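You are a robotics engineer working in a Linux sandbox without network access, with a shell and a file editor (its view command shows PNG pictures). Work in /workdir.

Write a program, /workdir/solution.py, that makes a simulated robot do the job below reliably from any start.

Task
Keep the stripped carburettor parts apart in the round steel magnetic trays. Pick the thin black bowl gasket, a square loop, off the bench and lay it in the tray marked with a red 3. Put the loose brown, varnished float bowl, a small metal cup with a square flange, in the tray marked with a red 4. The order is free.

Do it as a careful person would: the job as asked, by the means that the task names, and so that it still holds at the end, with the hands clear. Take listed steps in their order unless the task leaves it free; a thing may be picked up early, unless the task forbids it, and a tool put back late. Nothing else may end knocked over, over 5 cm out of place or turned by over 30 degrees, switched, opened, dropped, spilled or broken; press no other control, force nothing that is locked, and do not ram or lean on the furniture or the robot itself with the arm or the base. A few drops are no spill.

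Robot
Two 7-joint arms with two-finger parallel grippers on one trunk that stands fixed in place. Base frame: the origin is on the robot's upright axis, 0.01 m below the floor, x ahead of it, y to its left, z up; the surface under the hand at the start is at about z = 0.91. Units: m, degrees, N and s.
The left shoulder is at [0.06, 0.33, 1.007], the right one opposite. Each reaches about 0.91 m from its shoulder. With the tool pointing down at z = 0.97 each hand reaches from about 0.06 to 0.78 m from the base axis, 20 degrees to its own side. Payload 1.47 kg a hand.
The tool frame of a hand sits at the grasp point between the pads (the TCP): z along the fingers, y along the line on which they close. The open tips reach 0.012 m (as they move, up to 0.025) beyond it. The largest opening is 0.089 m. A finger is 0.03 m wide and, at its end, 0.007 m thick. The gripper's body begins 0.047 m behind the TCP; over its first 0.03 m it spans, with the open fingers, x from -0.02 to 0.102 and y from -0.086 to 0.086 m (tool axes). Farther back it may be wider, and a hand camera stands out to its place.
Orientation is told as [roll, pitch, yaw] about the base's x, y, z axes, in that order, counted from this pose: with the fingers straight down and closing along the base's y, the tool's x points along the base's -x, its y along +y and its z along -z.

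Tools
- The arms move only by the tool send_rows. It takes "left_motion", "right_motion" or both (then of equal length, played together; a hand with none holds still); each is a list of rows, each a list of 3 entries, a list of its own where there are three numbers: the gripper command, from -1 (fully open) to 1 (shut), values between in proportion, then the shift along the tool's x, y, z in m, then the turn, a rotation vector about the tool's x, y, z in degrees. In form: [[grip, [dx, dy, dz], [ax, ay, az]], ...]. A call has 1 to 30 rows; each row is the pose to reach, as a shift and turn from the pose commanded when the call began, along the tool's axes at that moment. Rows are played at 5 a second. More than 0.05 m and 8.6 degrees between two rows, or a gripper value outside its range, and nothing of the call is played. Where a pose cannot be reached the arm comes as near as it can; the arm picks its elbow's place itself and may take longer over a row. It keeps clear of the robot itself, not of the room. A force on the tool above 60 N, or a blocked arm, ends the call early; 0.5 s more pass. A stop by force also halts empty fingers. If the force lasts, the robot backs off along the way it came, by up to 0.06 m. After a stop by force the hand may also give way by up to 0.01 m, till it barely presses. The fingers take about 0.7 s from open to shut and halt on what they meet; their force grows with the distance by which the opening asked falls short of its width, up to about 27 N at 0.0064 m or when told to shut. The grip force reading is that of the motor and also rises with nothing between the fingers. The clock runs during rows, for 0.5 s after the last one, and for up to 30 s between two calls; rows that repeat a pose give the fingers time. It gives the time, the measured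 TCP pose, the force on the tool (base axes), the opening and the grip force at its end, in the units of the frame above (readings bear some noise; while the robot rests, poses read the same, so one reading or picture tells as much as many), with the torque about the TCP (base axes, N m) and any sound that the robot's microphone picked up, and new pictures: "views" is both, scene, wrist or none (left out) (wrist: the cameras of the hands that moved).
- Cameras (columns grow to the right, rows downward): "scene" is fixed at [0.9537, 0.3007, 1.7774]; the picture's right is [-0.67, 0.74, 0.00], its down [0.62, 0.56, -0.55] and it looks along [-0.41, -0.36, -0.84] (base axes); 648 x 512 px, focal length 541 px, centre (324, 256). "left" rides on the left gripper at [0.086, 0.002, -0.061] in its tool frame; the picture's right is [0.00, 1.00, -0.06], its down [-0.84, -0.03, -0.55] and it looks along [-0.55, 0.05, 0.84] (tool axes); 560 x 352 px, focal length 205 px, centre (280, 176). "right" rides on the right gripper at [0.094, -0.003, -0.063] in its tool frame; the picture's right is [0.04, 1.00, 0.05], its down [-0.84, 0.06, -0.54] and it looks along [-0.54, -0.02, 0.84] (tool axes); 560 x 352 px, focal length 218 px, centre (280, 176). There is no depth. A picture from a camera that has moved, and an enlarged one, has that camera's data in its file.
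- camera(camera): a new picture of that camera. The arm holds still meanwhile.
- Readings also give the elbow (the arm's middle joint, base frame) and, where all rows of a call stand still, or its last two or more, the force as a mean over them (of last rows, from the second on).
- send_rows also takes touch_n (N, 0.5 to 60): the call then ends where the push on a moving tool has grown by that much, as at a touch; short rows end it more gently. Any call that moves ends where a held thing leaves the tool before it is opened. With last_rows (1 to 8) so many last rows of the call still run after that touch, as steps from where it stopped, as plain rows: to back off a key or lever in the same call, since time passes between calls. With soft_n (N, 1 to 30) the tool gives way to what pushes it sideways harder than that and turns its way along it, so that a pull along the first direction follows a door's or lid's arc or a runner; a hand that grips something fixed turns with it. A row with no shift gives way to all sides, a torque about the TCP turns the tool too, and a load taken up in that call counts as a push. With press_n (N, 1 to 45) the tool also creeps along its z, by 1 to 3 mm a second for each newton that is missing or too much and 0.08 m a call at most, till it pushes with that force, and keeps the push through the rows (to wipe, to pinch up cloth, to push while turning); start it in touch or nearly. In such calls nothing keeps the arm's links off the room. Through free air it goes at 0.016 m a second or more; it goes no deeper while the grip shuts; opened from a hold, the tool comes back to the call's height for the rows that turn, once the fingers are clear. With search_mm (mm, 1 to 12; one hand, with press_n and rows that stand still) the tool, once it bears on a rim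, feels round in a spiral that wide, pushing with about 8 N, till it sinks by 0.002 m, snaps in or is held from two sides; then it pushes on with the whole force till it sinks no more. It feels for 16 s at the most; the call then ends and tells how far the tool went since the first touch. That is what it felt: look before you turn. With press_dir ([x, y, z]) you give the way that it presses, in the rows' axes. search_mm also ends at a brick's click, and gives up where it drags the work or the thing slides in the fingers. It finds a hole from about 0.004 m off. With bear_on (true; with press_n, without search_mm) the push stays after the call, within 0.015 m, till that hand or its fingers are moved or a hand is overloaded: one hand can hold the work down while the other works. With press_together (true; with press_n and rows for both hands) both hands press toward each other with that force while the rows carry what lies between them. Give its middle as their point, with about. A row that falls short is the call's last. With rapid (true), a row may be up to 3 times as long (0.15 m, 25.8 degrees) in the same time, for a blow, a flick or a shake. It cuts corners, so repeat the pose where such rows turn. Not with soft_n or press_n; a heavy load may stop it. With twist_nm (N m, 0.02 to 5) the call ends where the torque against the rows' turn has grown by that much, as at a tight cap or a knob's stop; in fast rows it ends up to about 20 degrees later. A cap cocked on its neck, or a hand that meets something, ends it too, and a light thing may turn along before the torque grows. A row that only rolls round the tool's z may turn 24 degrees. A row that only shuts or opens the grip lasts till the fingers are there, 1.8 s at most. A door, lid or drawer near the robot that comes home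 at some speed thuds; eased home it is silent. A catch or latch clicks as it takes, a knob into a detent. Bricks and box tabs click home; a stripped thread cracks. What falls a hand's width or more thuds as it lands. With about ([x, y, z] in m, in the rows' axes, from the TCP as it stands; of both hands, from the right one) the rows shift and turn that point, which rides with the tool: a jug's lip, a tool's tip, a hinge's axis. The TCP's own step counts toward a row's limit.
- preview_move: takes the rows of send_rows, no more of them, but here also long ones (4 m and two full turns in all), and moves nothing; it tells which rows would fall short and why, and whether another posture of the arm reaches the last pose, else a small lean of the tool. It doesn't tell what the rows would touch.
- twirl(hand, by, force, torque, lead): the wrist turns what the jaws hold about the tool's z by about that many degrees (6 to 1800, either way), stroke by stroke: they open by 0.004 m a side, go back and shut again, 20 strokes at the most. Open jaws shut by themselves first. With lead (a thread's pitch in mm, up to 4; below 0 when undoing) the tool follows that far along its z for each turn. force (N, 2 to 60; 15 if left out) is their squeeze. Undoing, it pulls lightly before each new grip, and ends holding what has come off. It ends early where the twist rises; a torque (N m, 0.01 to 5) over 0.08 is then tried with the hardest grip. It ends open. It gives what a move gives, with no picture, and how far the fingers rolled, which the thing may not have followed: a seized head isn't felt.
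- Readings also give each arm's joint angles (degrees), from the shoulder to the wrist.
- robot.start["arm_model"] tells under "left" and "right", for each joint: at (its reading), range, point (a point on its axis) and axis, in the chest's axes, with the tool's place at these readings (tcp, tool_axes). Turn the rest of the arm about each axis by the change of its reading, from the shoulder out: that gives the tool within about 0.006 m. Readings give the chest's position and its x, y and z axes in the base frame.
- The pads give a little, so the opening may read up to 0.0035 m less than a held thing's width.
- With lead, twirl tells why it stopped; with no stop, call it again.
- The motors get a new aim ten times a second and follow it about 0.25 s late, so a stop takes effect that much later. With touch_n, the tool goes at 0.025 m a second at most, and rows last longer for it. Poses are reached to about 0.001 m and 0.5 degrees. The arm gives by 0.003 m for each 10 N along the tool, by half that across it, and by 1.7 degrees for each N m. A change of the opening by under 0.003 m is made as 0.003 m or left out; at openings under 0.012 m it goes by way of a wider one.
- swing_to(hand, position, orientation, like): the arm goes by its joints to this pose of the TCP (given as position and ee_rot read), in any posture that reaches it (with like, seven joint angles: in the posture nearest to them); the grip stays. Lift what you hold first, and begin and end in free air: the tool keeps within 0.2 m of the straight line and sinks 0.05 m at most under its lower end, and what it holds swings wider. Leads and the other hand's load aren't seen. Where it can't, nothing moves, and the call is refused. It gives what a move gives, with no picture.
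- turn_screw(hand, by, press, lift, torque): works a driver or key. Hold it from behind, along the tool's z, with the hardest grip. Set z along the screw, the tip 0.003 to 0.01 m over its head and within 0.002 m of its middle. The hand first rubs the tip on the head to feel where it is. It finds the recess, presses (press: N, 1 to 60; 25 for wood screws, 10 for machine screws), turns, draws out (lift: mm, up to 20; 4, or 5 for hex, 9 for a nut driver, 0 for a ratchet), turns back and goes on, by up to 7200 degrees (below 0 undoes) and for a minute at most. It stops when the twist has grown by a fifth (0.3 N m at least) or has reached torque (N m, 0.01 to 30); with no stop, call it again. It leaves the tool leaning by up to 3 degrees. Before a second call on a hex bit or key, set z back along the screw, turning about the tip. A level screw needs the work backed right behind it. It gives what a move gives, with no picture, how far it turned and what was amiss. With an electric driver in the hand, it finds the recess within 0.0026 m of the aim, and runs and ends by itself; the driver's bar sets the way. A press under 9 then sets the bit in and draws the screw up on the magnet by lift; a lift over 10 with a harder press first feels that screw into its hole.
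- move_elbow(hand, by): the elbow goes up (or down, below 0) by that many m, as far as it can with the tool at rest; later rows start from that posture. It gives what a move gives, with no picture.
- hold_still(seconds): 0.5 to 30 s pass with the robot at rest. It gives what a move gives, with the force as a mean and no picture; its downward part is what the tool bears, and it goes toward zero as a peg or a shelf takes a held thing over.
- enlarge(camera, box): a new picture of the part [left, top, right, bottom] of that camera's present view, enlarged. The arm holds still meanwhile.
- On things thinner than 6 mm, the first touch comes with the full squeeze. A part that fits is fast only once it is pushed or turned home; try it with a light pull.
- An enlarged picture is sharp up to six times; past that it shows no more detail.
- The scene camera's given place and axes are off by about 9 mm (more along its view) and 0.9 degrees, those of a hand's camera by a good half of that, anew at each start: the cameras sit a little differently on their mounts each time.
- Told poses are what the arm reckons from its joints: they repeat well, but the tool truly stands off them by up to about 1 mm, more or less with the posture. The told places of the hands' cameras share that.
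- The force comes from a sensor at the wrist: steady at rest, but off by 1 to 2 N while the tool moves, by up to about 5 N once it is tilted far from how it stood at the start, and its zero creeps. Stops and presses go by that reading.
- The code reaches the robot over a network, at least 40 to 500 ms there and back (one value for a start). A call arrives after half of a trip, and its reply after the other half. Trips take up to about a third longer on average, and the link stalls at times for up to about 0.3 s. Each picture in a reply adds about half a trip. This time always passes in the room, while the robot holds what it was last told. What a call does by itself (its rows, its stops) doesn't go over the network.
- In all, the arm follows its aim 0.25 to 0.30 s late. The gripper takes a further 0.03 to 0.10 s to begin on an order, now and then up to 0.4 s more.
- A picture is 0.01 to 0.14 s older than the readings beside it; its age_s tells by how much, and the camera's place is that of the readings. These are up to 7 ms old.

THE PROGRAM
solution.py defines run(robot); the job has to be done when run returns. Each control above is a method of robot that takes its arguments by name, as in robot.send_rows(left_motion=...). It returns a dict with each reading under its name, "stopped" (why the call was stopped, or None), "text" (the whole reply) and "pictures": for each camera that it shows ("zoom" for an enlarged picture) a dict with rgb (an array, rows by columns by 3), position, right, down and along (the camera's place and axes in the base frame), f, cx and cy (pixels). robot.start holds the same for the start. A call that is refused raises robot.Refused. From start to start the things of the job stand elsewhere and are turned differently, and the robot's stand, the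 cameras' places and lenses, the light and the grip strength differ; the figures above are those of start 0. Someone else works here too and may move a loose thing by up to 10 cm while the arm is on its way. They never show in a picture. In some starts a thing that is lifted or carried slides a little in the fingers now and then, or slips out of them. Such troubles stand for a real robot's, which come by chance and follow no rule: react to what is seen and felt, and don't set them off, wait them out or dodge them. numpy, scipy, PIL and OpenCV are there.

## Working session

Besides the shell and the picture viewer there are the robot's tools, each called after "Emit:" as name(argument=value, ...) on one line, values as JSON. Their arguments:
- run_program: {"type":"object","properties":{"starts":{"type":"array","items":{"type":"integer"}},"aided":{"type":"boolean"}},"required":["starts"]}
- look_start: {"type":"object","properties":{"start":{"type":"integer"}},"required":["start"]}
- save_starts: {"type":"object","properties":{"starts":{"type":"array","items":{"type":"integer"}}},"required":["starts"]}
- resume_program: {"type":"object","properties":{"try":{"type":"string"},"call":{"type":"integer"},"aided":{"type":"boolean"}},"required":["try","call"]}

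Start 0 reads:
time_s: 0.0
left_position: [0.3818, 0.0868, 1.2043]
left_ee_rot: [0.0, 0.1, 0.0]
left_wrist_force: [0.0, 0.0, 0.0]
left_moment: [0.0, 0.0, 0.0]
left_width: 0.0888
left_grip_force: 0.1
left_joint angles: [38.1, -8.5, -0.9, 86.6, -0.1, 102.0, -142.8]
left_elbow: [0.0669, 0.3251, 1.305]
right_position: [0.3265, -0.2162, 1.1641]
right_ee_rot: [0.2, -0.1, 0.0]
right_wrist_force: [0.0, 0.0, 0.0]
right_moment: [0.0, 0.0, 0.0]
right_width: 0.0888
right_grip_force: 0.0
right_joint angles: [62.6, -37.3, -23.2, 113.3, -14.0, 101.3, -139.0]
right_elbow: [0.0139, -0.4628, 1.2692]
chest position: [-0.0001, 0.0001, 1.0068]
chest axes: [[1.0, 0.0003, 0.0], [-0.0003, 1.0, 0.0], [0.0, 0.0, 1.0]]
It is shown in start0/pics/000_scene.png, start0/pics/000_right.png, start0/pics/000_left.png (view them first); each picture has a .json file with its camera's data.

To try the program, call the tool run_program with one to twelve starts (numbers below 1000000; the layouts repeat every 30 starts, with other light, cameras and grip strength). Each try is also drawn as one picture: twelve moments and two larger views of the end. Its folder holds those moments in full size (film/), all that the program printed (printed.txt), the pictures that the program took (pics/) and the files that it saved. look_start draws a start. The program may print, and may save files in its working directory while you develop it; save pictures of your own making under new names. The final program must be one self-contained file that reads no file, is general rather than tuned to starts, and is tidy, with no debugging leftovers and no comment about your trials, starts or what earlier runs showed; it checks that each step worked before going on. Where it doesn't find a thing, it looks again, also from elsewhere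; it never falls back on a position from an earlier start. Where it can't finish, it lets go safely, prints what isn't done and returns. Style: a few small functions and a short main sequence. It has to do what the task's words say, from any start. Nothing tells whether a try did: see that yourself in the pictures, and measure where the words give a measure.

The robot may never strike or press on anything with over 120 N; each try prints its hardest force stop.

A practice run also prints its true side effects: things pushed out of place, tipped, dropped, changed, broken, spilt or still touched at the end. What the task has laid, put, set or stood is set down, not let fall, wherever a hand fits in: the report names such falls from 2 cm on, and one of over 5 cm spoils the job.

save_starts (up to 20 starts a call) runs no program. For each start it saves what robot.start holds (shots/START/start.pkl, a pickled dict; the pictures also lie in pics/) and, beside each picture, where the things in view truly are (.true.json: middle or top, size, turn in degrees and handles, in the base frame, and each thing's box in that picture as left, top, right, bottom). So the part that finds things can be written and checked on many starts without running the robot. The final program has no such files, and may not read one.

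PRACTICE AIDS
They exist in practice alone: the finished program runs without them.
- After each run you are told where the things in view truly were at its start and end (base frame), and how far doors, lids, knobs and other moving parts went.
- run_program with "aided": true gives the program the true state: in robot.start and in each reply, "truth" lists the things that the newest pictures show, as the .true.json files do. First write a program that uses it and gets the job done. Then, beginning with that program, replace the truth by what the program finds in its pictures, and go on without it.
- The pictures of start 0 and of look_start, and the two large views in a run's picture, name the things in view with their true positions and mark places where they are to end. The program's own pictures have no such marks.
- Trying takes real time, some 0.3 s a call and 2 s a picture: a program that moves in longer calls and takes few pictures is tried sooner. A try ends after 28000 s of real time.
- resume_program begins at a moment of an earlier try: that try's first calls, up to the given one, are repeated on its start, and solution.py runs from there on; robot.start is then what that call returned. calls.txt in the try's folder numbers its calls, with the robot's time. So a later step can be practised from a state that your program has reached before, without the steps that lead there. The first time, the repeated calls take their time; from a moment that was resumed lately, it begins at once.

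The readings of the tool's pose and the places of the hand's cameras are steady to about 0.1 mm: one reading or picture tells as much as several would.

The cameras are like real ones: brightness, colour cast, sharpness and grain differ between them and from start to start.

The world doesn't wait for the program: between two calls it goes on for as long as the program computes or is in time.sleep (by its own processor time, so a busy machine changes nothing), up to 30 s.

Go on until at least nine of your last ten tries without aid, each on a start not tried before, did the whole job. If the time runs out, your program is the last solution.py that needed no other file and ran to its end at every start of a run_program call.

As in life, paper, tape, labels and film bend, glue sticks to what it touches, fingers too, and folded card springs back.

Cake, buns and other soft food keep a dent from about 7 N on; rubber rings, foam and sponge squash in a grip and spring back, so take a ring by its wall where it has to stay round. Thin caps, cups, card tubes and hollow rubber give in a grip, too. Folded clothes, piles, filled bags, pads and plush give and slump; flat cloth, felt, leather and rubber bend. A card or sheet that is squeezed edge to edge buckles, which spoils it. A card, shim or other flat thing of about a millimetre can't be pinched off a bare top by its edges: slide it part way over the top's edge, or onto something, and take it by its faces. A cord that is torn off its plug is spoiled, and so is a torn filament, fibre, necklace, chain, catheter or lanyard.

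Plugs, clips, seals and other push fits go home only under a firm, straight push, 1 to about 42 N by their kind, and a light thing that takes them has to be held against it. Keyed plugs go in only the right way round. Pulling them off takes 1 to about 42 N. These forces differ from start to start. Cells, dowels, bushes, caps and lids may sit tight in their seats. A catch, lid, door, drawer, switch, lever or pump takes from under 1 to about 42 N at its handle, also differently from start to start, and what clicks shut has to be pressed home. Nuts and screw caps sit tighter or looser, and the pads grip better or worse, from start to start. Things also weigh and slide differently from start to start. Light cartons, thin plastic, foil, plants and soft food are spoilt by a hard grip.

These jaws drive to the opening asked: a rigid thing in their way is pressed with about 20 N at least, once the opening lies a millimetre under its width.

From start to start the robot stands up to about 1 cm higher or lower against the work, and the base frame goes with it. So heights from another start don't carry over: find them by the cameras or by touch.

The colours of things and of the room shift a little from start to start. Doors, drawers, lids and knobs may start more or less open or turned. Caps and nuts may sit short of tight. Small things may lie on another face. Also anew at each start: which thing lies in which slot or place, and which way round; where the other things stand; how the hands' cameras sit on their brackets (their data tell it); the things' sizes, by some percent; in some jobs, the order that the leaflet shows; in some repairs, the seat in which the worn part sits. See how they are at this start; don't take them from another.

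```bash
cd /workdir; ls -laR . | head -50; cat start0/pics/*.json; nproc; python3 -V
```

```text
.:
total 16
drwxr-xr-x  4 agent agent 4096 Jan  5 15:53 .
drwxr-xr-x 22 root  root  4096 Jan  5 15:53 ..
drwxr-xr-x  2 agent agent 4096 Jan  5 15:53 pics
drwxr-xr-x  3 agent agent 4096 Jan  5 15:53 start0

./pics:
total 8
drwxr-xr-x 2 agent agent 4096 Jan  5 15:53 .
drwxr-xr-x 4 agent agent 4096 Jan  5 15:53 ..

./start0:
total 12
drwxr-xr-x 3 agent agent 4096 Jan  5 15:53 .
drwxr-xr-x 4 agent agent 4096 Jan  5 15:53 ..
drwxr-xr-x 2 agent agent 4096 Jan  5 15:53 pics

./start0/pics:
total 1276
drwxr-xr-x 2 agent agent   4096 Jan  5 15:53 .
drwxr-xr-x 3 agent agent   4096 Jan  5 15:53 ..
-rw-r--r-- 1 agent agent    196 Jan  1  1970 000_left.json
-rw-r--r-- 1 agent agent 346627 Jan  1  1970 000_left.png
-rw-r--r-- 1 agent agent    200 Jan  1  1970 000_right.json
-rw-r--r-- 1 agent agent 356492 Jan  1  1970 000_right.png
-rw-r--r-- 1 agent agent    198 Jan  1  1970 000_scene.json
-rw-r--r-- 1 agent agent 576628 Jan  1  1970 000_scene.png
{"position": [0.2946, 0.0886, 1.2653], "right": [0.0037, 0.9984, 0.056], "down": [0.838, -0.0336, 0.5445], "along": [0.5456, 0.0449, -0.8369], "f": 205.3, "cx": 280.0, "cy": 176.0, "age_s": 0.098}{"position": [0.2334, -0.2186, 1.2289], "right": [-0.0388, 0.9979, -0.0507], "down": [0.8374, 0.0601, 0.5433], "along": [0.5452, -0.0213, -0.838], "f": 218.0, "cx": 280.0, "cy": 176.0, "age_s": 0.092}{"position": [0.9537, 0.3007, 1.7774], "right": [-0.6678, 0.7443, 0.0], "down": [0.6237, 0.5596, -0.5458], "along": [-0.4062, -0.3645, -0.8379], "f": 540.9, "cx": 324.0, "cy": 256.0, "age_s": 0.104}2
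Python 3.13.15
```

View /workdir/start0/pics/000_scene.png

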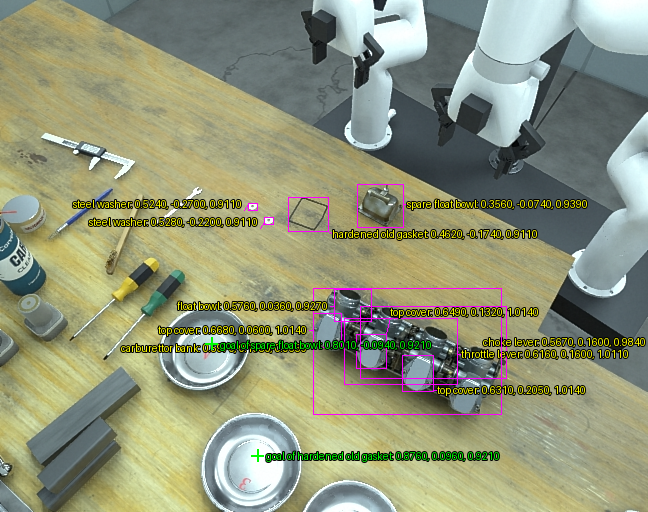

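View /workdir/start0/pics/000_right.png

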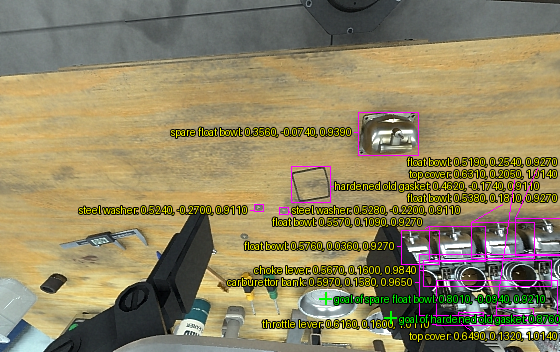

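View /workdir/start0/pics/000_left.png

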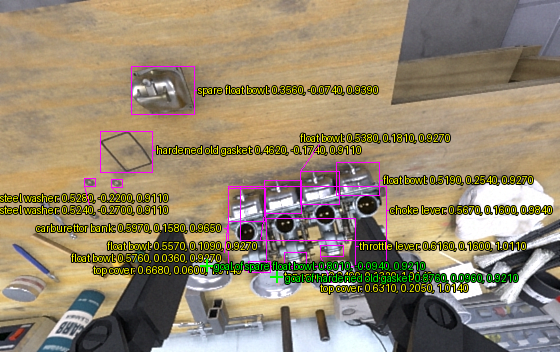

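Emit:
save_starts(starts=[0,1,2,3,4,5,6,7,8,9,10,11,12,13,14,15,16,17,18,19])

```text
shots/0: start.pkl, pics/000_scene.true.json, pics/000_right.true.json, pics/000_left.true.json
shots/1: start.pkl, pics/000_scene.true.json, pics/000_right.true.json, pics/000_left.true.json
shots/2: start.pkl, pics/000_scene.true.json, pics/000_right.true.json, pics/000_left.true.json
shots/3: start.pkl, pics/000_scene.true.json, pics/000_right.true.json, pics/000_left.true.json
shots/4: start.pkl, pics/000_scene.true.json, pics/000_right.true.json, pics/000_left.true.json
shots/5: start.pkl, pics/000_scene.true.json, pics/000_right.true.json, pics/000_left.true.json
shots/6: start.pkl, pics/000_scene.true.json, pics/000_right.true.json, pics/000_left.true.json
shots/7: start.pkl, pics/000_scene.true.json, pics/000_right.true.json, pics/000_left.true.json
shots/8: start.pkl, pics/000_scene.true.json, pics/000_right.true.json, pics/000_left.true.json
shots/9: start.pkl, pics/000_scene.true.json, pics/000_right.true.json, pics/000_left.true.json
shots/10: start.pkl, pics/000_scene.true.json, pics/000_right.true.json, pics/000_left.true.json
shots/11: start.pkl, pics/000_scene.true.json, pics/000_right.true.json, pics/000_left.true.json
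shots/12: start.pkl, pics/000_scene.true.json, pics/000_right.true.json, pics/000_left.true.json
shots/13: start.pkl, pics/000_scene.true.json, pics/000_right.true.json, pics/000_left.true.json
shots/14: start.pkl, pics/000_scene.true.json, pics/000_right.true.json, pics/000_left.true.json
shots/15: start.pkl, pics/000_scene.true.json, pics/000_right.true.json, pics/000_left.true.json
shots/16: start.pkl, pics/000_scene.true.json, pics/000_right.true.json, pics/000_left.true.json
shots/17: start.pkl, pics/000_scene.true.json, pics/000_right.true.json, pics/000_left.true.json
shots/18: start.pkl, pics/000_scene.true.json, pics/000_right.true.json, pics/000_left.true.json
shots/19: start.pkl, pics/000_scene.true.json, pics/000_right.true.json, pics/000_left.true.json
```

Emit:
save_starts(starts=[20,21,22,23,24,25,26,27,28,29,30,31,32,33,34,35,36,37,38,39])

```text
shots/20: start.pkl, pics/000_scene.true.json, pics/000_right.true.json, pics/000_left.true.json
shots/21: start.pkl, pics/000_scene.true.json, pics/000_right.true.json, pics/000_left.true.json
shots/22: start.pkl, pics/000_scene.true.json, pics/000_right.true.json, pics/000_left.true.json
shots/23: start.pkl, pics/000_scene.true.json, pics/000_right.true.json, pics/000_left.true.json
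shots/24: start.pkl, pics/000_scene.true.json, pics/000_right.true.json, pics/000_left.true.json
shots/25: start.pkl, pics/000_scene.true.json, pics/000_right.true.json, pics/000_left.true.json
shots/26: start.pkl, pics/000_scene.true.json, pics/000_right.true.json, pics/000_left.true.json
shots/27: start.pkl, pics/000_scene.true.json, pics/000_right.true.json, pics/000_left.true.json
shots/28: start.pkl, pics/000_scene.true.json, pics/000_right.true.json, pics/000_left.true.json
shots/29: start.pkl, pics/000_scene.true.json, pics/000_right.true.json, pics/000_left.true.json
shots/30: start.pkl, pics/000_scene.true.json, pics/000_right.true.json, pics/000_left.true.json
shots/31: start.pkl, pics/000_scene.true.json, pics/000_right.true.json, pics/000_left.true.json
shots/32: start.pkl, pics/000_scene.true.json, pics/000_right.true.json, pics/000_left.true.json
shots/33: start.pkl, pics/000_scene.true.json, pics/000_right.true.json, pics/000_left.true.json
shots/34: start.pkl, pics/000_scene.true.json, pics/000_right.true.json, pics/000_left.true.json
shots/35: start.pkl, pics/000_scene.true.json, pics/000_right.true.json, pics/000_left.true.json
shots/36: start.pkl, pics/000_scene.true.json, pics/000_right.true.json, pics/000_left.true.json
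shots/37: start.pkl, pics/000_scene.true.json, pics/000_right.true.json, pics/000_left.true.json
shots/38: start.pkl, pics/000_scene.true.json, pics/000_right.true.json, pics/000_left.true.json
shots/39: start.pkl, pics/000_scene.true.json, pics/000_right.true.json, pics/000_left.true.json
```

```bash
cd /workdir; ls -R shots/0; cat shots/0/pics/000_scene.true.json; python3 -c "
import pickle,pprint
d=pickle.load(open('shots/0/start.pkl','rb'))
for k,v in d.items():
    if k=='pictures':
        for c,p in v.items(): print(c,{a:(b if a!='rgb' else b.shape) for a,b in p.items()})
    else: print(k, end=': '); pprint.pprint(v,width=200)
"; pip list 2>/dev/null
```

```text
shots/0:
pics
start.pkl

shots/0/pics:
000_left.json
000_left.png
000_left.true.json
000_right.json
000_right.png
000_right.true.json
000_scene.json
000_scene.png
000_scene.true.json
{"time_s": 0.0, "things": [{"name": "hardened old gasket", "centre": [0.462, -0.174, 0.911], "size": [0.069, 0.062, 0.002], "yaw": 18.0, "tilt": 0, "foot_top_z": [0.91, 0.912], "box": [288, 197, 328, 231]}, {"name": "magnetic tray 3", "top": [0.876, 0.096, 0.921], "size": [0.08, 0.08], "yaw": -79.0}, {"name": "spare float bowl", "centre": [0.356, -0.074, 0.939], "size": [0.074, 0.066, 0.058], "yaw": 97.0, "tilt": 0, "foot_top_z": [0.91, 0.968], "box": [357, 184, 403, 227]}, {"name": "magnetic tray 4", "top": [0.801, -0.094, 0.921], "size": [0.08, 0.08], "yaw": -77.0}, {"name": "choke lever", "centre": [0.567, 0.16, 0.984], "handles": [[0.515, 0.289, 0.984]], "moves": "turns", "axis": [-0.25, 0.97, 0.0], "pivot": [0.573, 0.151, 0.984], "now": -0.0, "shut_open": [0.0, 72.0], "box": [360, 306, 506, 378]}, {"name": "throttle lever", "centre": [0.616, 0.16, 1.011], "handles": [[0.642, 0.153, 1.032]], "moves": "turns", "axis": [0.25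, -0.97, 0.0], "pivot": [0.616, 0.163, 1.013], "now": -0.0, "shut_open": [0.0, 55.0], "box": [344, 318, 457, 384]}, {"name": "steel washer", "centre": [0.528, -0.22, 0.911], "size": [0.018, 0.018, 0.002], "yaw": -119.0, "tilt": 0, "foot_top_z": [0.91, 0.911], "box": [264, 217, 273, 224]}, {"name": "steel washer", "centre": [0.524, -0.27, 0.911], "size": [0.018, 0.018, 0.002], "yaw": -51.0, "tilt": 0, "foot_top_z": [0.91, 0.911], "box": [248, 203, 257, 210]}, {"name": "carburettor bank", "centre": [0.597, 0.158, 0.965], "size": [0.3, 0.102, 0.108], "yaw": -76.0, "tilt": 128, "foot_top_z": [0.891, 1.038], "box": [313, 288, 501, 414]}, {"name": "float bowl", "centre": [0.557, 0.109, 0.927], "size": [0.074, 0.066, 0.058], "yaw": -76.0, "tilt": 128, "foot_top_z": [0.883, 0.971]}, {"name": "float bowl", "centre": [0.538, 0.181, 0.927], "size": [0.074, 0.066, 0.058], "yaw": -76.0, "tilt": 128, "foot_top_z": [0.883, 0.971]}, {"name": "top cover", "centre": [0.649, 0.132, 1.014], "size": [0.047, 0.053, 0.007], "yaw": -76.0, "tilt": 52, "foot_top_z": [0.991, 1.037], "box": [356, 334, 386, 368]}, {"name": "top cover", "centre": [0.631, 0.205, 1.014], "size": [0.047, 0.053, 0.007], "yaw": -76.0, "tilt": 52, "foot_top_z": [0.991, 1.037], "box": [402, 355, 433, 391]}, {"name": "float bowl", "centre": [0.576, 0.036, 0.927], "size": [0.074, 0.066, 0.058], "yaw": -76.0, "tilt": 128, "foot_top_z": [0.883, 0.971], "box": [334, 289, 371, 321]}, {"name": "top cover", "centre": [0.668, 0.06, 1.014], "size": [0.047, 0.053, 0.007], "yaw": -76.0, "tilt": 52, "foot_top_z": [0.991, 1.037], "box": [313, 313, 341, 347]}, {"name": "float bowl", "centre": [0.519, 0.254, 0.927], "size": [0.074, 0.066, 0.058], "yaw": -76.0, "tilt": 128, "foot_top_z": [0.884, 0.971]}]}stopped: None
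text: ('time_s: 0.0\n'
 'left_position: [0.3818, 0.0868, 1.2043]\n'
 'left_ee_rot: [0.0, 0.1, 0.0]\n'
 'left_wrist_force: [0.0, 0.0, 0.0]\n'
 'left_moment: [0.0, 0.0, 0.0]\n'
 'left_width: 0.0888\n'
 'left_grip_force: 0.1\n'
 'left_joint angles: [38.1, -8.5, -0.9, 86.6, -0.1, 102.0, -142.8]\n'
 'left_elbow: [0.0669, 0.3251, 1.305]\n'
 'right_position: [0.3265, -0.2162, 1.1641]\n'
 'right_ee_rot: [0.2, -0.1, 0.0]\n'
 'right_wrist_force: [0.0, 0.0, 0.0]\n'
 'right_moment: [0.0, 0.0, 0.0]\n'
 'right_width: 0.0888\n'
 'right_grip_force: 0.0\n'
 'right_joint angles: [62.6, -37.3, -23.2, 113.3, -14.0, 101.3, -139.0]\n'
 'right_elbow: [0.0139, -0.4628, 1.2692]\n'
 'chest position: [-0.0001, 0.0001, 1.0068]\n'
 'chest axes: [[1.0, 0.0003, 0.0], [-0.0003, 1.0, 0.0], [0.0, 0.0, 1.0]]')
time_s: 0.0
left_position: [0.3818, 0.0868, 1.2043]
left_ee_rot: [0.0, 0.1, 0.0]
left_wrist_force: [0.0, 0.0, 0.0]
left_moment: [0.0, 0.0, 0.0]
left_width: 0.0888
left_grip_force: 0.1
left_joint angles: [38.1, -8.5, -0.9, 86.6, -0.1, 102.0, -142.8]
left_elbow: [0.0669, 0.3251, 1.305]
right_position: [0.3265, -0.2162, 1.1641]
right_ee_rot: [0.2, -0.1, 0.0]
right_wrist_force: [0.0, 0.0, 0.0]
right_moment: [0.0, 0.0, 0.0]
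right_width: 0.0888
right_grip_force: 0.0
right_joint angles: [62.6, -37.3, -23.2, 113.3, -14.0, 101.3, -139.0]
right_elbow: [0.0139, -0.4628, 1.2692]
chest position: [-0.0001, 0.0001, 1.0068]
chest axes: [[1.0, 0.0003, 0.0], [-0.0003, 1.0, 0.0], [0.0, 0.0, 1.0]]
scene {'position': array([0.9537, 0.3007, 1.7774]), 'right': array([-0.6678,  0.7443,  0.    ]), 'down': array([ 0.6237,  0.5596, -0.5458]), 'along': array([-0.4062, -0.3645, -0.8379]), 'f': 540.9, 'cx': 324.0, 'cy': 256.0, 'age_s': 0.104, 'rgb': (512, 648, 3)}
right {'position': array([ 0.2334, -0.2186,  1.2289]), 'right': array([-0.0388,  0.9979, -0.0507]), 'down': array([0.8374, 0.0601, 0.5433]), 'along': array([ 0.5452, -0.0213, -0.838 ]), 'f': 218.0, 'cx': 280.0, 'cy': 176.0, 'age_s': 0.092, 'rgb': (352, 560, 3)}
left {'position': array([0.2946, 0.0886, 1.2653]), 'right': array([0.0037, 0.9984, 0.056 ]), 'down': array([ 0.838 , -0.0336,  0.5445]), 'along': array([ 0.5456,  0.0449, -0.8369]), 'f': 205.3, 'cx': 280.0, 'cy': 176.0, 'age_s': 0.098, 'rgb': (352, 560, 3)}
arm_model: {'left': {'at': [38.13, -8.51, -0.88, 86.56, -0.13, 102.01, -142.76],
          'axis': [[0.0, 0.0, -1.0], [0.6174, 0.7867, 0.0], [0.1164, -0.0914, -0.989], [0.6053, 0.796, -0.0023], [-0.779, 0.5918, -0.207], [0.6049, 0.7963, 0.0], [0.0009, -0.0007, 1.0]],
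          'point': [[0.06, 0.33, 0.0], [0.06, 0.33, 0.0], [0.0259, 0.3568, 0.2898], [0.0672, 0.3254, 0.2975], [0.3214, 0.1325, 0.4443], [0.3214, 0.1325, 0.4443], [0.3818, 0.0866, 0.3472]],
          'range': [[-175.0, 175.0], [-116.0, 118.0], [-175.0, 175.0], [-3.0, 181.0], [-175.0, 175.0], [-95.0, 178.0], [-175.0, 175.0]],
          'slides': [False, False, False, False, False, False, False],
          'tcp': [0.3817, 0.0867, 0.1974],
          'tool_axes': [[-1.0, -0.0002, 0.0009], [-0.0002, 1.0, 0.0007], [-0.0009, 0.0007, -1.0]]},
 'right': {'at': [62.63, -37.33, -23.16, 113.26, -14.01, 101.27, -138.96],
           'axis': [[0.0, 0.0, 1.0], [-0.8881, 0.4597, 0.0], [-0.2787, -0.5385, 0.7952], [-0.6727, 0.7004, 0.2385], [0.7397, 0.643, 0.1982], [-0.6562, 0.7545, 0.0013], [0.0013, 0.0029, -1.0]],
           'point': [[0.06, -0.33, 0.0], [0.06, -0.33, 0.0], [-0.0217, -0.4878, 0.233], [0.0143, -0.4632, 0.2623], [0.2688, -0.267, 0.4038], [0.2688, -0.267, 0.4038], [0.3263, -0.2168, 0.3071]],
           'range': [[-175.0, 175.0], [-116.0, 118.0], [-175.0, 175.0], [-3.0, 181.0], [-175.0, 175.0], [-95.0, 178.0], [-175.0, 175.0]],
           'slides': [False, False, False, False, False, False, False],
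           'tcp': [0.3265, -0.2164, 0.1573],
           'tool_axes': [[-1.0, 0.0005, -0.0013], [0.0005, 1.0, 0.0029], [0.0013, 0.0029, -1.0]]}}
```

```bash
cd /workdir; mkdir -p dev; cat > dev/mont.py <<'E'
import pickle,numpy as np,cv2,json
from PIL import Image
for g in range(0,30,6):
    ims=[]
    for s in range(g,g+6):
        d=pickle.load(open(f'shots/{s}/start.pkl','rb'))
        im=d['pictures']['scene']['rgb'].copy()
        cv2.putText(im,str(s),(10,30),0,1,(255,0,0),2)
        ims.append(im)
    Image.fromarray(np.vstack([np.hstack(ims[:3]),np.hstack(ims[3:])])).save(f'dev/m{g}.png')
for s in range(40):
    T={}
    for c in ['scene','left','right']:
        for t in json.load(open(f'shots/{s}/pics/000_{c}.true.json'))['things']: T[t['name']]=t
    d=pickle.load(open(f'shots/{s}/start.pkl','rb'))
    print(s,'cam',d['pictures']['scene']['position'].round(2), 'L',d['left_position'],'R',d['right_position'])
    for n in ['hardened old gasket','spare float bowl','magnetic tray 3','magnetic tray 4','carburettor bank']:
        t=T.get(n)
        if t: print('    ',n[-8:],t.get('centre',t.get('top')),t['size'],t['yaw'],t.get('tilt'),t.get('foot_top_z'))
        else: print('    ',n,'None')
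    print('   ',set(T)-{'hardened old gasket','spare float bowl','magnetic tray 3','magnetic tray 4','carburettor bank','choke lever','throttle lever','steel washer','float bowl','top cover'})
E
python3 dev/mont.py
```

```text
0 cam [0.95 0.3  1.78] L [0.3818, 0.0868, 1.2043] R [0.3265, -0.2162, 1.1641]
     d gasket [0.462, -0.174, 0.911] [0.069, 0.062, 0.002] 18.0 0 [0.91, 0.912]
     oat bowl [0.356, -0.074, 0.939] [0.074, 0.066, 0.058] 97.0 0 [0.91, 0.968]
     c tray 3 [0.876, 0.096, 0.921] [0.08, 0.08] -79.0 None None
     c tray 4 [0.801, -0.094, 0.921] [0.08, 0.08] -77.0 None None
     tor bank [0.597, 0.158, 0.965] [0.3, 0.102, 0.108] -76.0 128 [0.891, 1.038]
    set()
1 cam [ 0.98 -0.21  1.81] L [0.3469, 0.1824, 1.1869] R [0.3534, -0.1692, 1.1787]
     d gasket [0.407, 0.066, 0.906] [0.069, 0.062, 0.002] -98.0 0 [0.905, 0.907]
     oat bowl [0.351, -0.089, 0.935] [0.074, 0.066, 0.058] -23.0 0 [0.905, 0.964]
     c tray 3 [0.887, 0.102, 0.917] [0.08, 0.08] -103.0 None None
     c tray 4 [0.792, -0.087, 0.917] [0.08, 0.08] 31.0 None None
     tor bank [0.63, 0.166, 0.96] [0.3, 0.102, 0.108] -78.0 128 [0.887, 1.033]
    set()
2 cam [0.92 0.49 1.55] L [0.3175, 0.0422, 1.2357] R [0.3131, -0.2347, 1.2148]
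     d gasket [0.287, 0.008, 0.902] [0.069, 0.062, 0.002] -139.0 0 [0.901, 0.903]
     oat bowl [0.436, -0.223, 0.93] [0.074, 0.066, 0.058] 146.0 0 [0.901, 0.96]
     c tray 3 [0.842, -0.032, 0.913] [0.08, 0.08] 93.0 None None
     c tray 4 [0.749, -0.199, 0.913] [0.08, 0.08] -175.0 None None
     tor bank [0.571, 0.075, 0.956] [0.3, 0.102, 0.108] -84.0 128 [0.883, 1.029]
    set()
3 cam [0.86 0.39 1.77] L [0.366, 0.1398, 1.2142] R [0.3541, -0.1679, 1.2427]
     d gasket [0.275, -0.098, 0.902] [0.069, 0.062, 0.002] 35.0 0 [0.901, 0.903]
     oat bowl [0.533, -0.104, 0.93] [0.074, 0.066, 0.058] 87.0 0 [0.901, 0.959]
     c tray 3 [0.837, 0.074, 0.912] [0.08, 0.08] -78.0 None None
     c tray 4 [0.739, -0.107, 0.912] [0.08, 0.08] 24.0 None None
     tor bank [0.572, 0.18, 0.956] [0.3, 0.102, 0.108] -86.0 128 [0.882, 1.029]
    set()
4 cam [0.82 0.62 1.7 ] L [0.3447, 0.186, 1.1798] R [0.3729, -0.1204, 1.1988]
     d gasket [0.257, 0.194, 0.908] [0.069, 0.062, 0.002] -27.0 0 [0.907, 0.909]
     oat bowl [0.402, -0.126, 0.936] [0.074, 0.066, 0.058] 168.0 0 [0.907, 0.966]
     c tray 3 [0.867, 0.145, 0.919] [0.08, 0.08] 105.0 None None
     c tray 4 [0.683, -0.007, 0.919] [0.08, 0.08] 59.0 None None
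     tor bank [0.595, 0.258, 0.962] [0.3, 0.102, 0.108] -80.0 128 [0.889, 1.035]
    set()
5 cam [0.77 0.61 1.65] L [0.3825, 0.0841, 1.2058] R [0.3501, -0.1752, 1.2395]
     d gasket [0.565, -0.12, 0.907] [0.069, 0.062, 0.002] -176.0 0 [0.906, 0.908]
     oat bowl [0.231, 0.011, 0.935] [0.074, 0.066, 0.058] 80.0 0 [0.906, 0.964]
     c tray 3 [0.847, 0.005, 0.917] [0.08, 0.08] -108.0 None None
     c tray 4 [0.834, -0.155, 0.917] [0.08, 0.08] -95.0 None None
     tor bank [0.598, 0.111, 0.96] [0.3, 0.102, 0.108] -87.0 128 [0.887, 1.034]
    set()
6 cam [ 1.02 -0.1   1.77] L [0.3629, 0.1473, 1.1822] R [0.3693, -0.13, 1.152]
     d gasket [0.218, -0.033, 0.892] [0.069, 0.062, 0.002] -115.0 0 [0.891, 0.893]
     oat bowl [0.32, -0.136, 0.921] [0.074, 0.066, 0.058] -135.0 0 [0.891, 0.95]
     c tray 3 [0.826, 0.128, 0.903] [0.08, 0.08] -88.0 None None
     c tray 4 [0.827, -0.026, 0.903] [0.08, 0.08] -81.0 None None
     tor bank [0.546, 0.187, 0.946] [0.3, 0.102, 0.108] -76.0 128 [0.873, 1.019]
    set()
7 cam [1.25 0.09 1.67] L [0.2905, 0.3609, 1.2128] R [0.3175, 0.042, 1.1625]
     d gasket [0.322, 0.135, 0.9] [0.069, 0.062, 0.002] 15.0 0 [0.899, 0.901]
     oat bowl [0.514, 0.088, 0.928] [0.074, 0.066, 0.058] -17.0 0 [0.899, 0.957]
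     c tray 3 [0.847, 0.583, 0.91] [0.08, 0.08] 35.0 None None
     c tray 4 [0.817, 0.363, 0.91] [0.08, 0.08] 118.0 None None
     tor bank [0.491, 0.392, 0.954] [0.3, 0.102, 0.108] -31.0 128 [0.88, 1.027]
    {'first drain screw'}
8 cam [ 0.88 -0.46  1.76] L [0.3713, 0.1257, 1.1332] R [0.3546, -0.1674, 1.2407]
     d gasket [0.259, 0.164, 0.898] [0.069, 0.062, 0.002] 84.0 0 [0.897, 0.899]
     oat bowl [0.247, -0.021, 0.926] [0.074, 0.066, 0.058] -175.0 0 [0.897, 0.955]
     c tray 3 [0.857, 0.029, 0.908] [0.08, 0.08] -98.0 None None
     c tray 4 [0.794, -0.167, 0.908] [0.08, 0.08] -143.0 None None
     tor bank [0.58, 0.101, 0.951] [0.3, 0.102, 0.108] -79.0 128 [0.878, 1.025]
    set()
9 cam [1.06 0.91 1.71] L [0.3466, 0.1814, 1.1547] R [0.3727, -0.12, 1.1567]
     d gasket [0.279, -0.027, 0.907] [0.069, 0.062, 0.002] -15.0 0 [0.906, 0.908]
     oat bowl [0.282, 0.138, 0.936] [0.074, 0.066, 0.058] -114.0 0 [0.906, 0.965]
     c tray 3 [0.817, 0.112, 0.918] [0.08, 0.08] -98.0 None None
     c tray 4 [0.82, -0.042, 0.918] [0.08, 0.08] -99.0 None None
     tor bank [0.571, 0.214, 0.961] [0.3, 0.102, 0.108] -85.0 128 [0.888, 1.034]
    set()
10 cam [ 1.13 -0.3   1.84] L [0.3325, 0.2053, 1.1579] R [0.3699, -0.1282, 1.1656]
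     d gasket [0.381, 0.088, 0.908] [0.069, 0.062, 0.002] -13.0 0 [0.907, 0.909]
     oat bowl [0.767, -0.258, 0.936] [0.074, 0.066, 0.058] 96.0 0 [0.907, 0.965]
     c tray 3 [0.873, 0.294, 0.919] [0.08, 0.08] -42.0 None None
     c tray 4 [0.871, 0.069, 0.919] [0.08, 0.08] 53.0 None None
     tor bank [0.608, 0.187, 0.962] [0.3, 0.102, 0.108] -41.0 128 [0.889, 1.035]
    set()
11 cam [ 0.98 -0.29  1.79] L [0.3754, 0.1112, 1.2093] R [0.3313, -0.2085, 1.2403]
     d gasket [0.297, 0.046, 0.906] [0.069, 0.062, 0.002] 115.0 0 [0.905, 0.907]
     oat bowl [0.329, -0.126, 0.934] [0.074, 0.066, 0.058] 146.0 0 [0.905, 0.964]
     c tray 3 [0.864, -0.058, 0.917] [0.08, 0.08] -94.0 None None
     c tray 4 [0.667, -0.217, 0.917] [0.08, 0.08] 163.0 None None
     tor bank [0.596, 0.045, 0.96] [0.3, 0.102, 0.108] -86.0 128 [0.887, 1.033]
    set()
12 cam [ 1.   -0.06  1.81] L [0.3681, 0.1329, 1.186] R [0.3731, -0.1182, 1.2198]
     d gasket [0.213, 0.043, 0.894] [0.069, 0.062, 0.002] -20.0 0 [0.893, 0.895]
     oat bowl [0.274, -0.179, 0.922] [0.074, 0.066, 0.058] 144.0 0 [0.893, 0.951]
     c tray 3 [0.824, 0.186, 0.904] [0.08, 0.08] -96.0 None None
     c tray 4 [0.818, 0.033, 0.904] [0.08, 0.08] -86.0 None None
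     tor bank [0.55, 0.262, 0.948] [0.3, 0.102, 0.108] -80.0 128 [0.874, 1.021]
    set()
13 cam [0.77 0.69 1.54] L [0.3694, 0.1294, 1.1508] R [0.346, -0.1831, 1.2336]
     d gasket [0.352, 0.167, 0.893] [0.069, 0.062, 0.002] 39.0 0 [0.892, 0.894]
     oat bowl [0.349, -0.19, 0.921] [0.074, 0.066, 0.058] -173.0 0 [0.892, 0.95]
     c tray 3 [0.845, 0.093, 0.903] [0.08, 0.08] -81.0 None None
     c tray 4 [0.818, -0.064, 0.903] [0.08, 0.08] -102.0 None None
     tor bank [0.572, 0.183, 0.946] [0.3, 0.102, 0.108] -83.0 128 [0.873, 1.02]
    {'cover screw'}
14 cam [0.95 0.52 1.61] L [0.3081, 0.0879, 1.2448] R [0.3623, -0.1506, 1.2213]
     d gasket [0.198, 0.117, 0.91] [0.069, 0.062, 0.002] 49.0 0 [0.909, 0.911]
     oat bowl [0.192, -0.167, 0.938] [0.074, 0.066, 0.058] -93.0 0 [0.909, 0.967]
     c tray 3 [0.809, 0.041, 0.92] [0.08, 0.08] -107.0 None None
     c tray 4 [0.793, -0.111, 0.92] [0.08, 0.08] -100.0 None None
     tor bank [0.537, 0.126, 0.964] [0.3, 0.102, 0.108] -81.0 128 [0.89, 1.037]
    set()
15 cam [0.98 0.45 1.68] L [0.368, 0.1356, 1.2254] R [0.3466, -0.182, 1.1869]
     d gasket [0.45, -0.077, 0.897] [0.069, 0.062, 0.002] -163.0 0 [0.896, 0.898]
     oat bowl [0.31, 0.004, 0.926] [0.074, 0.066, 0.058] -39.0 0 [0.896, 0.955]
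     c tray 3 [0.879, -0.035, 0.908] [0.08, 0.08] -92.0 None None
     c tray 4 [0.858, -0.192, 0.908] [0.08, 0.08] -92.0 None None
     tor bank [0.633, 0.084, 0.951] [0.3, 0.102, 0.108] -89.0 128 [0.878, 1.024]
    {'cover screw'}
16 cam [0.99 0.07 1.73] L [0.312, 0.2355, 1.1963] R [0.384, -0.0745, 1.1822]
     d gasket [0.298, 0.312, 0.896] [0.069, 0.062, 0.002] 173.0 0 [0.895, 0.897]
     oat bowl [0.257, 0.068, 0.924] [0.074, 0.066, 0.058] 32.0 0 [0.895, 0.954]
     c tray 3 [0.745, 0.187, 0.907] [0.08, 0.08] 108.0 None None
     c tray 4 [0.746, 0.018, 0.907] [0.08, 0.08] 6.0 None None
     tor bank [0.545, 0.266, 0.95] [0.3, 0.102, 0.108] -80.0 128 [0.877, 1.023]
    set()
17 cam [1.11 0.83 1.93] L [0.341, 0.1924, 1.2318] R [0.3815, -0.0886, 1.2257]
     d gasket [0.296, 0.32, 0.9] [0.069, 0.062, 0.002] 92.0 0 [0.899, 0.901]
     oat bowl [0.235, -0.087, 0.928] [0.074, 0.066, 0.058] 13.0 0 [0.899, 0.957]
     c tray 3 [0.854, 0.156, 0.911] [0.08, 0.08] -92.0 None None
     c tray 4 [0.838, -0.008, 0.911] [0.08, 0.08] -86.0 None None
     tor bank [0.606, 0.263, 0.954] [0.3, 0.102, 0.108] -87.0 128 [0.881, 1.027]
    {'jet spanner'}
18 cam [0.95 0.68 1.6 ] L [0.3314, 0.2101, 1.1586] R [0.3853, -0.0663, 1.1929]
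     d gasket [0.388, 0.206, 0.894] [0.069, 0.062, 0.002] -151.0 0 [0.893, 0.895]
     oat bowl [0.412, -0.05, 0.922] [0.074, 0.066, 0.058] 39.0 0 [0.893, 0.952]
     c tray 3 [0.872, 0.286, 0.905] [0.08, 0.08] -94.0 None None
     c tray 4 [0.885, 0.129, 0.905] [0.08, 0.08] -81.0 None None
     tor bank [0.612, 0.351, 0.948] [0.3, 0.102, 0.108] -78.0 128 [0.875, 1.021]
    {'jet spanner'}
19 cam [0.93 0.31 1.75] L [0.3536, 0.17, 1.1263] R [0.3524, -0.1706, 1.1819]
     d gasket [0.458, -0.087, 0.893] [0.069, 0.062, 0.002] 19.0 0 [0.892, 0.894]
     oat bowl [0.339, 0.012, 0.921] [0.074, 0.066, 0.058] -104.0 0 [0.892, 0.95]
     c tray 3 [0.852, 0.054, 0.903] [0.08, 0.08] -103.0 None None
     c tray 4 [0.817, -0.096, 0.903] [0.08, 0.08] -96.0 None None
     tor bank [0.588, 0.166, 0.947] [0.3, 0.102, 0.108] -87.0 128 [0.873, 1.02]
    set()
20 cam [ 0.73 -0.88  1.94] L [0.3731, 0.1189, 1.2176] R [0.3503, -0.1746, 1.249]
     d gasket [0.322, 0.117, 0.907] [0.069, 0.062, 0.002] -51.0 0 [0.906, 0.908]
     oat bowl [0.418, -0.183, 0.935] [0.074, 0.066, 0.058] 61.0 0 [0.906, 0.964]
     c tray 3 [0.817, 0.048, 0.917] [0.08, 0.08] -94.0 None None
     c tray 4 [0.824, -0.111, 0.917] [0.08, 0.08] -85.0 None None
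     tor bank [0.561, 0.125, 0.961] [0.3, 0.102, 0.108] -81.0 128 [0.887, 1.034]
    set()
21 cam [ 0.73 -0.72  1.53] L [0.3484, 0.1785, 1.1391] R [0.3701, -0.1284, 1.2157]
     d gasket [0.334, -0.027, 0.896] [0.069, 0.062, 0.002] -80.0 0 [0.895, 0.897]
     oat bowl [0.292, 0.071, 0.925] [0.074, 0.066, 0.058] 78.0 0 [0.895, 0.954]
     c tray 3 [0.843, 0.037, 0.907] [0.08, 0.08] -87.0 None None
     c tray 4 [0.829, -0.118, 0.907] [0.08, 0.08] -100.0 None None
     tor bank [0.589, 0.14, 0.95] [0.3, 0.102, 0.108] -86.0 128 [0.877, 1.023]
    set()
22 cam [0.94 0.52 1.58] L [0.3773, 0.1039, 1.1991] R [0.3356, -0.2018, 1.2386]
     d gasket [0.367, -0.024, 0.905] [0.069, 0.062, 0.002] 41.0 0 [0.904, 0.906]
     oat bowl [0.54, -0.073, 0.933] [0.074, 0.066, 0.058] -92.0 0 [0.904, 0.962]
     c tray 3 [0.848, 0.068, 0.915] [0.08, 0.08] -112.0 None None
     c tray 4 [0.815, -0.088, 0.915] [0.08, 0.08] -92.0 None None
     tor bank [0.583, 0.178, 0.959] [0.3, 0.102, 0.108] -88.0 128 [0.885, 1.032]
    {'cover screw'}
23 cam [1.03 0.03 1.76] L [0.3401, 0.194, 1.1818] R [0.3749, -0.1124, 1.146]
     d gasket [0.371, -0.078, 0.892] [0.069, 0.062, 0.002] 139.0 0 [0.891, 0.893]
     oat bowl [0.417, 0.036, 0.92] [0.074, 0.066, 0.058] -114.0 0 [0.891, 0.949]
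     c tray 3 [0.845, 0.179, 0.902] [0.08, 0.08] -85.0 None None
     c tray 4 [0.856, 0.02, 0.902] [0.08, 0.08] -84.0 None None
     tor bank [0.584, 0.248, 0.945] [0.3, 0.102, 0.108] -78.0 128 [0.872, 1.019]
    {'jet spanner'}
24 cam [ 0.95 -0.26  1.83] L [0.3749, 0.114, 1.2145] R [0.3397, -0.1944, 1.1401]
     d gasket [0.264, -0.022, 0.906] [0.069, 0.062, 0.002] -73.0 0 [0.905, 0.907]
     oat bowl [0.343, -0.093, 0.935] [0.074, 0.066, 0.058] 69.0 0 [0.905, 0.964]
     c tray 3 [0.873, 0.103, 0.917] [0.08, 0.08] -111.0 None None
     c tray 4 [0.739, -0.067, 0.917] [0.08, 0.08] -176.0 None None
     tor bank [0.627, 0.225, 0.96] [0.3, 0.102, 0.108] -88.0 128 [0.887, 1.033]
    {'jet spanner'}
25 cam [ 0.9  -0.62  1.62] L [0.3558, 0.1633, 1.1629] R [0.3559, -0.1638, 1.1802]
     d gasket [0.227, 0.06, 0.903] [0.069, 0.062, 0.002] -31.0 0 [0.902, 0.904]
     oat bowl [0.452, -0.169, 0.932] [0.074, 0.066, 0.058] 150.0 0 [0.902, 0.961]
     c tray 3 [0.843, 0.113, 0.914] [0.08, 0.08] -72.0 None None
     c tray 4 [0.848, -0.042, 0.914] [0.08, 0.08] -78.0 None None
     tor bank [0.566, 0.171, 0.957] [0.3, 0.102, 0.108] -76.0 128 [0.884, 1.03]
    set()
26 cam [0.64 0.61 1.75] L [0.3425, 0.1897, 1.1932] R [0.3744, -0.1135, 1.1944]
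     d gasket [0.429, 0.138, 0.897] [0.069, 0.062, 0.002] -164.0 0 [0.896, 0.898]
     oat bowl [0.326, -0.088, 0.925] [0.074, 0.066, 0.058] 55.0 0 [0.896, 0.954]
     c tray 3 [0.863, 0.163, 0.908] [0.08, 0.08] -93.0 None None
     c tray 4 [0.738, -0.014, 0.908] [0.08, 0.08] -87.0 None None
     tor bank [0.594, 0.273, 0.951] [0.3, 0.102, 0.108] -85.0 128 [0.878, 1.024]
    {'jet spanner'}
27 cam [1.03 0.46 1.67] L [0.334, 0.2046, 1.1771] R [0.3688, -0.131, 1.1564]
     d gasket [0.407, 0.024, 0.899] [0.069, 0.062, 0.002] -145.0 0 [0.898, 0.9]
     oat bowl [0.312, 0.147, 0.927] [0.074, 0.066, 0.058] -138.0 0 [0.898, 0.956]
     c tray 3 [0.879, 0.134, 0.909] [0.08, 0.08] -78.0 None None
     c tray 4 [0.799, -0.048, 0.909] [0.08, 0.08] -91.0 None None
     tor bank [0.612, 0.245, 0.953] [0.3, 0.102, 0.108] -87.0 128 [0.879, 1.026]
    {'jet spanner', 'first drain screw'}
28 cam [0.57 0.64 1.63] L [0.379, 0.0991, 1.1575] R [0.3623, -0.1496, 1.1795]
     d gasket [0.377, 0.012, 0.894] [0.069, 0.062, 0.002] 61.0 0 [0.893, 0.895]
     oat bowl [0.648, -0.098, 0.922] [0.074, 0.066, 0.058] 52.0 0 [0.893, 0.951]
     c tray 3 [0.854, 0.047, 0.904] [0.08, 0.08] -99.0 None None
     c tray 4 [0.852, -0.106, 0.904] [0.08, 0.08] -93.0 None None
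     tor bank [0.6, 0.147, 0.948] [0.3, 0.102, 0.108] -85.0 128 [0.874, 1.021]
    set()
29 cam [ 0.82 -0.7   1.49] L [0.3721, 0.1212, 1.1577] R [0.3521, -0.1717, 1.2163]
     d gasket [0.349, -0.028, 0.895] [0.069, 0.062, 0.002] -180.0 0 [0.894, 0.896]
     oat bowl [0.402, -0.133, 0.923] [0.074, 0.066, 0.058] -123.0 0 [0.894, 0.952]
     c tray 3 [0.841, 0.111, 0.906] [0.08, 0.08] -97.0 None None
     c tray 4 [0.604, -0.054, 0.906] [0.08, 0.08] 111.0 None None
     tor bank [0.595, 0.22, 0.949] [0.3, 0.102, 0.108] -86.0 128 [0.876, 1.022]
    set()
30 cam [0.93 0.44 1.7 ] L [0.3809, 0.0873, 1.2151] R [0.3574, -0.1593, 1.1966]
     d gasket [0.462, -0.174, 0.911] [0.069, 0.062, 0.002] 18.0 0 [0.91, 0.912]
     oat bowl [0.356, -0.074, 0.939] [0.074, 0.066, 0.058] 97.0 0 [0.91, 0.968]
     c tray 3 [0.876, 0.096, 0.921] [0.08, 0.08] -79.0 None None
     c tray 4 [0.801, -0.094, 0.921] [0.08, 0.08] -77.0 None None
     tor bank [0.597, 0.158, 0.965] [0.3, 0.102, 0.108] -76.0 128 [0.891, 1.038]
    set()
31 cam [0.6  0.71 1.59] L [0.3738, 0.117, 1.1671] R [0.3447, -0.1861, 1.1535]
     d gasket [0.407, 0.066, 0.906] [0.069, 0.062, 0.002] -98.0 0 [0.905, 0.907]
     oat bowl [0.351, -0.089, 0.935] [0.074, 0.066, 0.058] -23.0 0 [0.905, 0.964]
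     c tray 3 [0.887, 0.102, 0.917] [0.08, 0.08] -103.0 None None
     c tray 4 [0.792, -0.087, 0.917] [0.08, 0.08] 31.0 None None
     tor bank [0.63, 0.166, 0.96] [0.3, 0.102, 0.108] -78.0 128 [0.887, 1.033]
    set()
32 cam [ 0.61 -0.96  1.95] L [0.3785, 0.1013, 1.1924] R [0.3215, -0.2229, 1.1999]
     d gasket [0.287, 0.008, 0.902] [0.069, 0.062, 0.002] -139.0 0 [0.901, 0.903]
     oat bowl [0.436, -0.223, 0.93] [0.074, 0.066, 0.058] 146.0 0 [0.901, 0.96]
     c tray 3 [0.842, -0.032, 0.913] [0.08, 0.08] 93.0 None None
     c tray 4 [0.749, -0.199, 0.913] [0.08, 0.08] -175.0 None None
     tor bank [0.571, 0.075, 0.956] [0.3, 0.102, 0.108] -84.0 128 [0.883, 1.029]
    set()
33 cam [0.92 0.25 1.8 ] L [0.3662, 0.1389, 1.1545] R [0.344, -0.1872, 1.1696]
     d gasket [0.275, -0.098, 0.902] [0.069, 0.062, 0.002] 35.0 0 [0.901, 0.903]
     oat bowl [0.533, -0.104, 0.93] [0.074, 0.066, 0.058] 87.0 0 [0.901, 0.959]
     c tray 3 [0.837, 0.074, 0.912] [0.08, 0.08] -78.0 None None
     c tray 4 [0.739, -0.107, 0.912] [0.08, 0.08] 24.0 None None
     tor bank [0.572, 0.18, 0.956] [0.3, 0.102, 0.108] -86.0 128 [0.882, 1.029]
    {'first drain screw'}
34 cam [0.71 0.66 1.73] L [0.354, 0.167, 1.2216] R [0.374, -0.1157, 1.1563]
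     d gasket [0.257, 0.194, 0.908] [0.069, 0.062, 0.002] -27.0 0 [0.907, 0.909]
     oat bowl [0.402, -0.126, 0.936] [0.074, 0.066, 0.058] 168.0 0 [0.907, 0.966]
     c tray 3 [0.867, 0.145, 0.919] [0.08, 0.08] 105.0 None None
     c tray 4 [0.683, -0.007, 0.919] [0.08, 0.08] 59.0 None None
     tor bank [0.595, 0.258, 0.962] [0.3, 0.102, 0.108] -80.0 128 [0.889, 1.035]
    {'jet spanner'}
35 cam [ 0.62 -0.82  1.53] L [0.371, 0.1249, 1.2145] R [0.3575, -0.1599, 1.1964]
     d gasket [0.565, -0.12, 0.907] [0.069, 0.062, 0.002] -176.0 0 [0.906, 0.908]
     oat bowl [0.231, 0.011, 0.935] [0.074, 0.066, 0.058] 80.0 0 [0.906, 0.964]
     c tray 3 [0.847, 0.005, 0.917] [0.08, 0.08] -108.0 None None
     c tray 4 [0.834, -0.155, 0.917] [0.08, 0.08] -95.0 None None
     tor bank [0.598, 0.111, 0.96] [0.3, 0.102, 0.108] -87.0 128 [0.887, 1.034]
    set()
36 cam [ 0.72 -0.73  2.09] L [0.3675, 0.1346, 1.1717] R [0.3662, -0.1387, 1.1825]
     d gasket [0.218, -0.033, 0.892] [0.069, 0.062, 0.002] -115.0 0 [0.891, 0.893]
     oat bowl [0.32, -0.136, 0.921] [0.074, 0.066, 0.058] -135.0 0 [0.891, 0.95]
     c tray 3 [0.826, 0.128, 0.903] [0.08, 0.08] -88.0 None None
     c tray 4 [0.827, -0.026, 0.903] [0.08, 0.08] -81.0 None None
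     tor bank [0.546, 0.187, 0.946] [0.3, 0.102, 0.108] -76.0 128 [0.873, 1.019]
    set()
37 cam [ 1.02 -0.23  1.71] L [0.3052, 0.3849, 1.1745] R [0.3194, 0.0178, 1.1942]
     d gasket [0.322, 0.135, 0.9] [0.069, 0.062, 0.002] 15.0 0 [0.899, 0.901]
     oat bowl [0.514, 0.088, 0.928] [0.074, 0.066, 0.058] -17.0 0 [0.899, 0.957]
     c tray 3 [0.847, 0.583, 0.91] [0.08, 0.08] 35.0 None None
     c tray 4 [0.817, 0.363, 0.91] [0.08, 0.08] 118.0 None None
     tor bank [0.491, 0.392, 0.954] [0.3, 0.102, 0.108] -31.0 128 [0.88, 1.027]
    set()
38 cam [ 0.98 -0.09  1.83] L [0.3677, 0.1351, 1.1439] R [0.3698, -0.1284, 1.1485]
     d gasket [0.259, 0.164, 0.898] [0.069, 0.062, 0.002] 84.0 0 [0.897, 0.899]
     oat bowl [0.247, -0.021, 0.926] [0.074, 0.066, 0.058] -175.0 0 [0.897, 0.955]
     c tray 3 [0.857, 0.029, 0.908] [0.08, 0.08] -98.0 None None
     c tray 4 [0.794, -0.167, 0.908] [0.08, 0.08] -143.0 None None
     tor bank [0.58, 0.101, 0.951] [0.3, 0.102, 0.108] -79.0 128 [0.878, 1.025]
    set()
39 cam [0.69 0.68 1.66] L [0.3372, 0.1987, 1.2391] R [0.3742, -0.1163, 1.1725]
     d gasket [0.279, -0.027, 0.907] [0.069, 0.062, 0.002] -15.0 0 [0.906, 0.908]
     oat bowl [0.282, 0.138, 0.936] [0.074, 0.066, 0.058] -114.0 0 [0.906, 0.965]
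     c tray 3 [0.817, 0.112, 0.918] [0.08, 0.08] -98.0 None None
     c tray 4 [0.82, -0.042, 0.918] [0.08, 0.08] -99.0 None None
     tor bank [0.571, 0.214, 0.961] [0.3, 0.102, 0.108] -85.0 128 [0.888, 1.034]
    {'jet spanner'}
```

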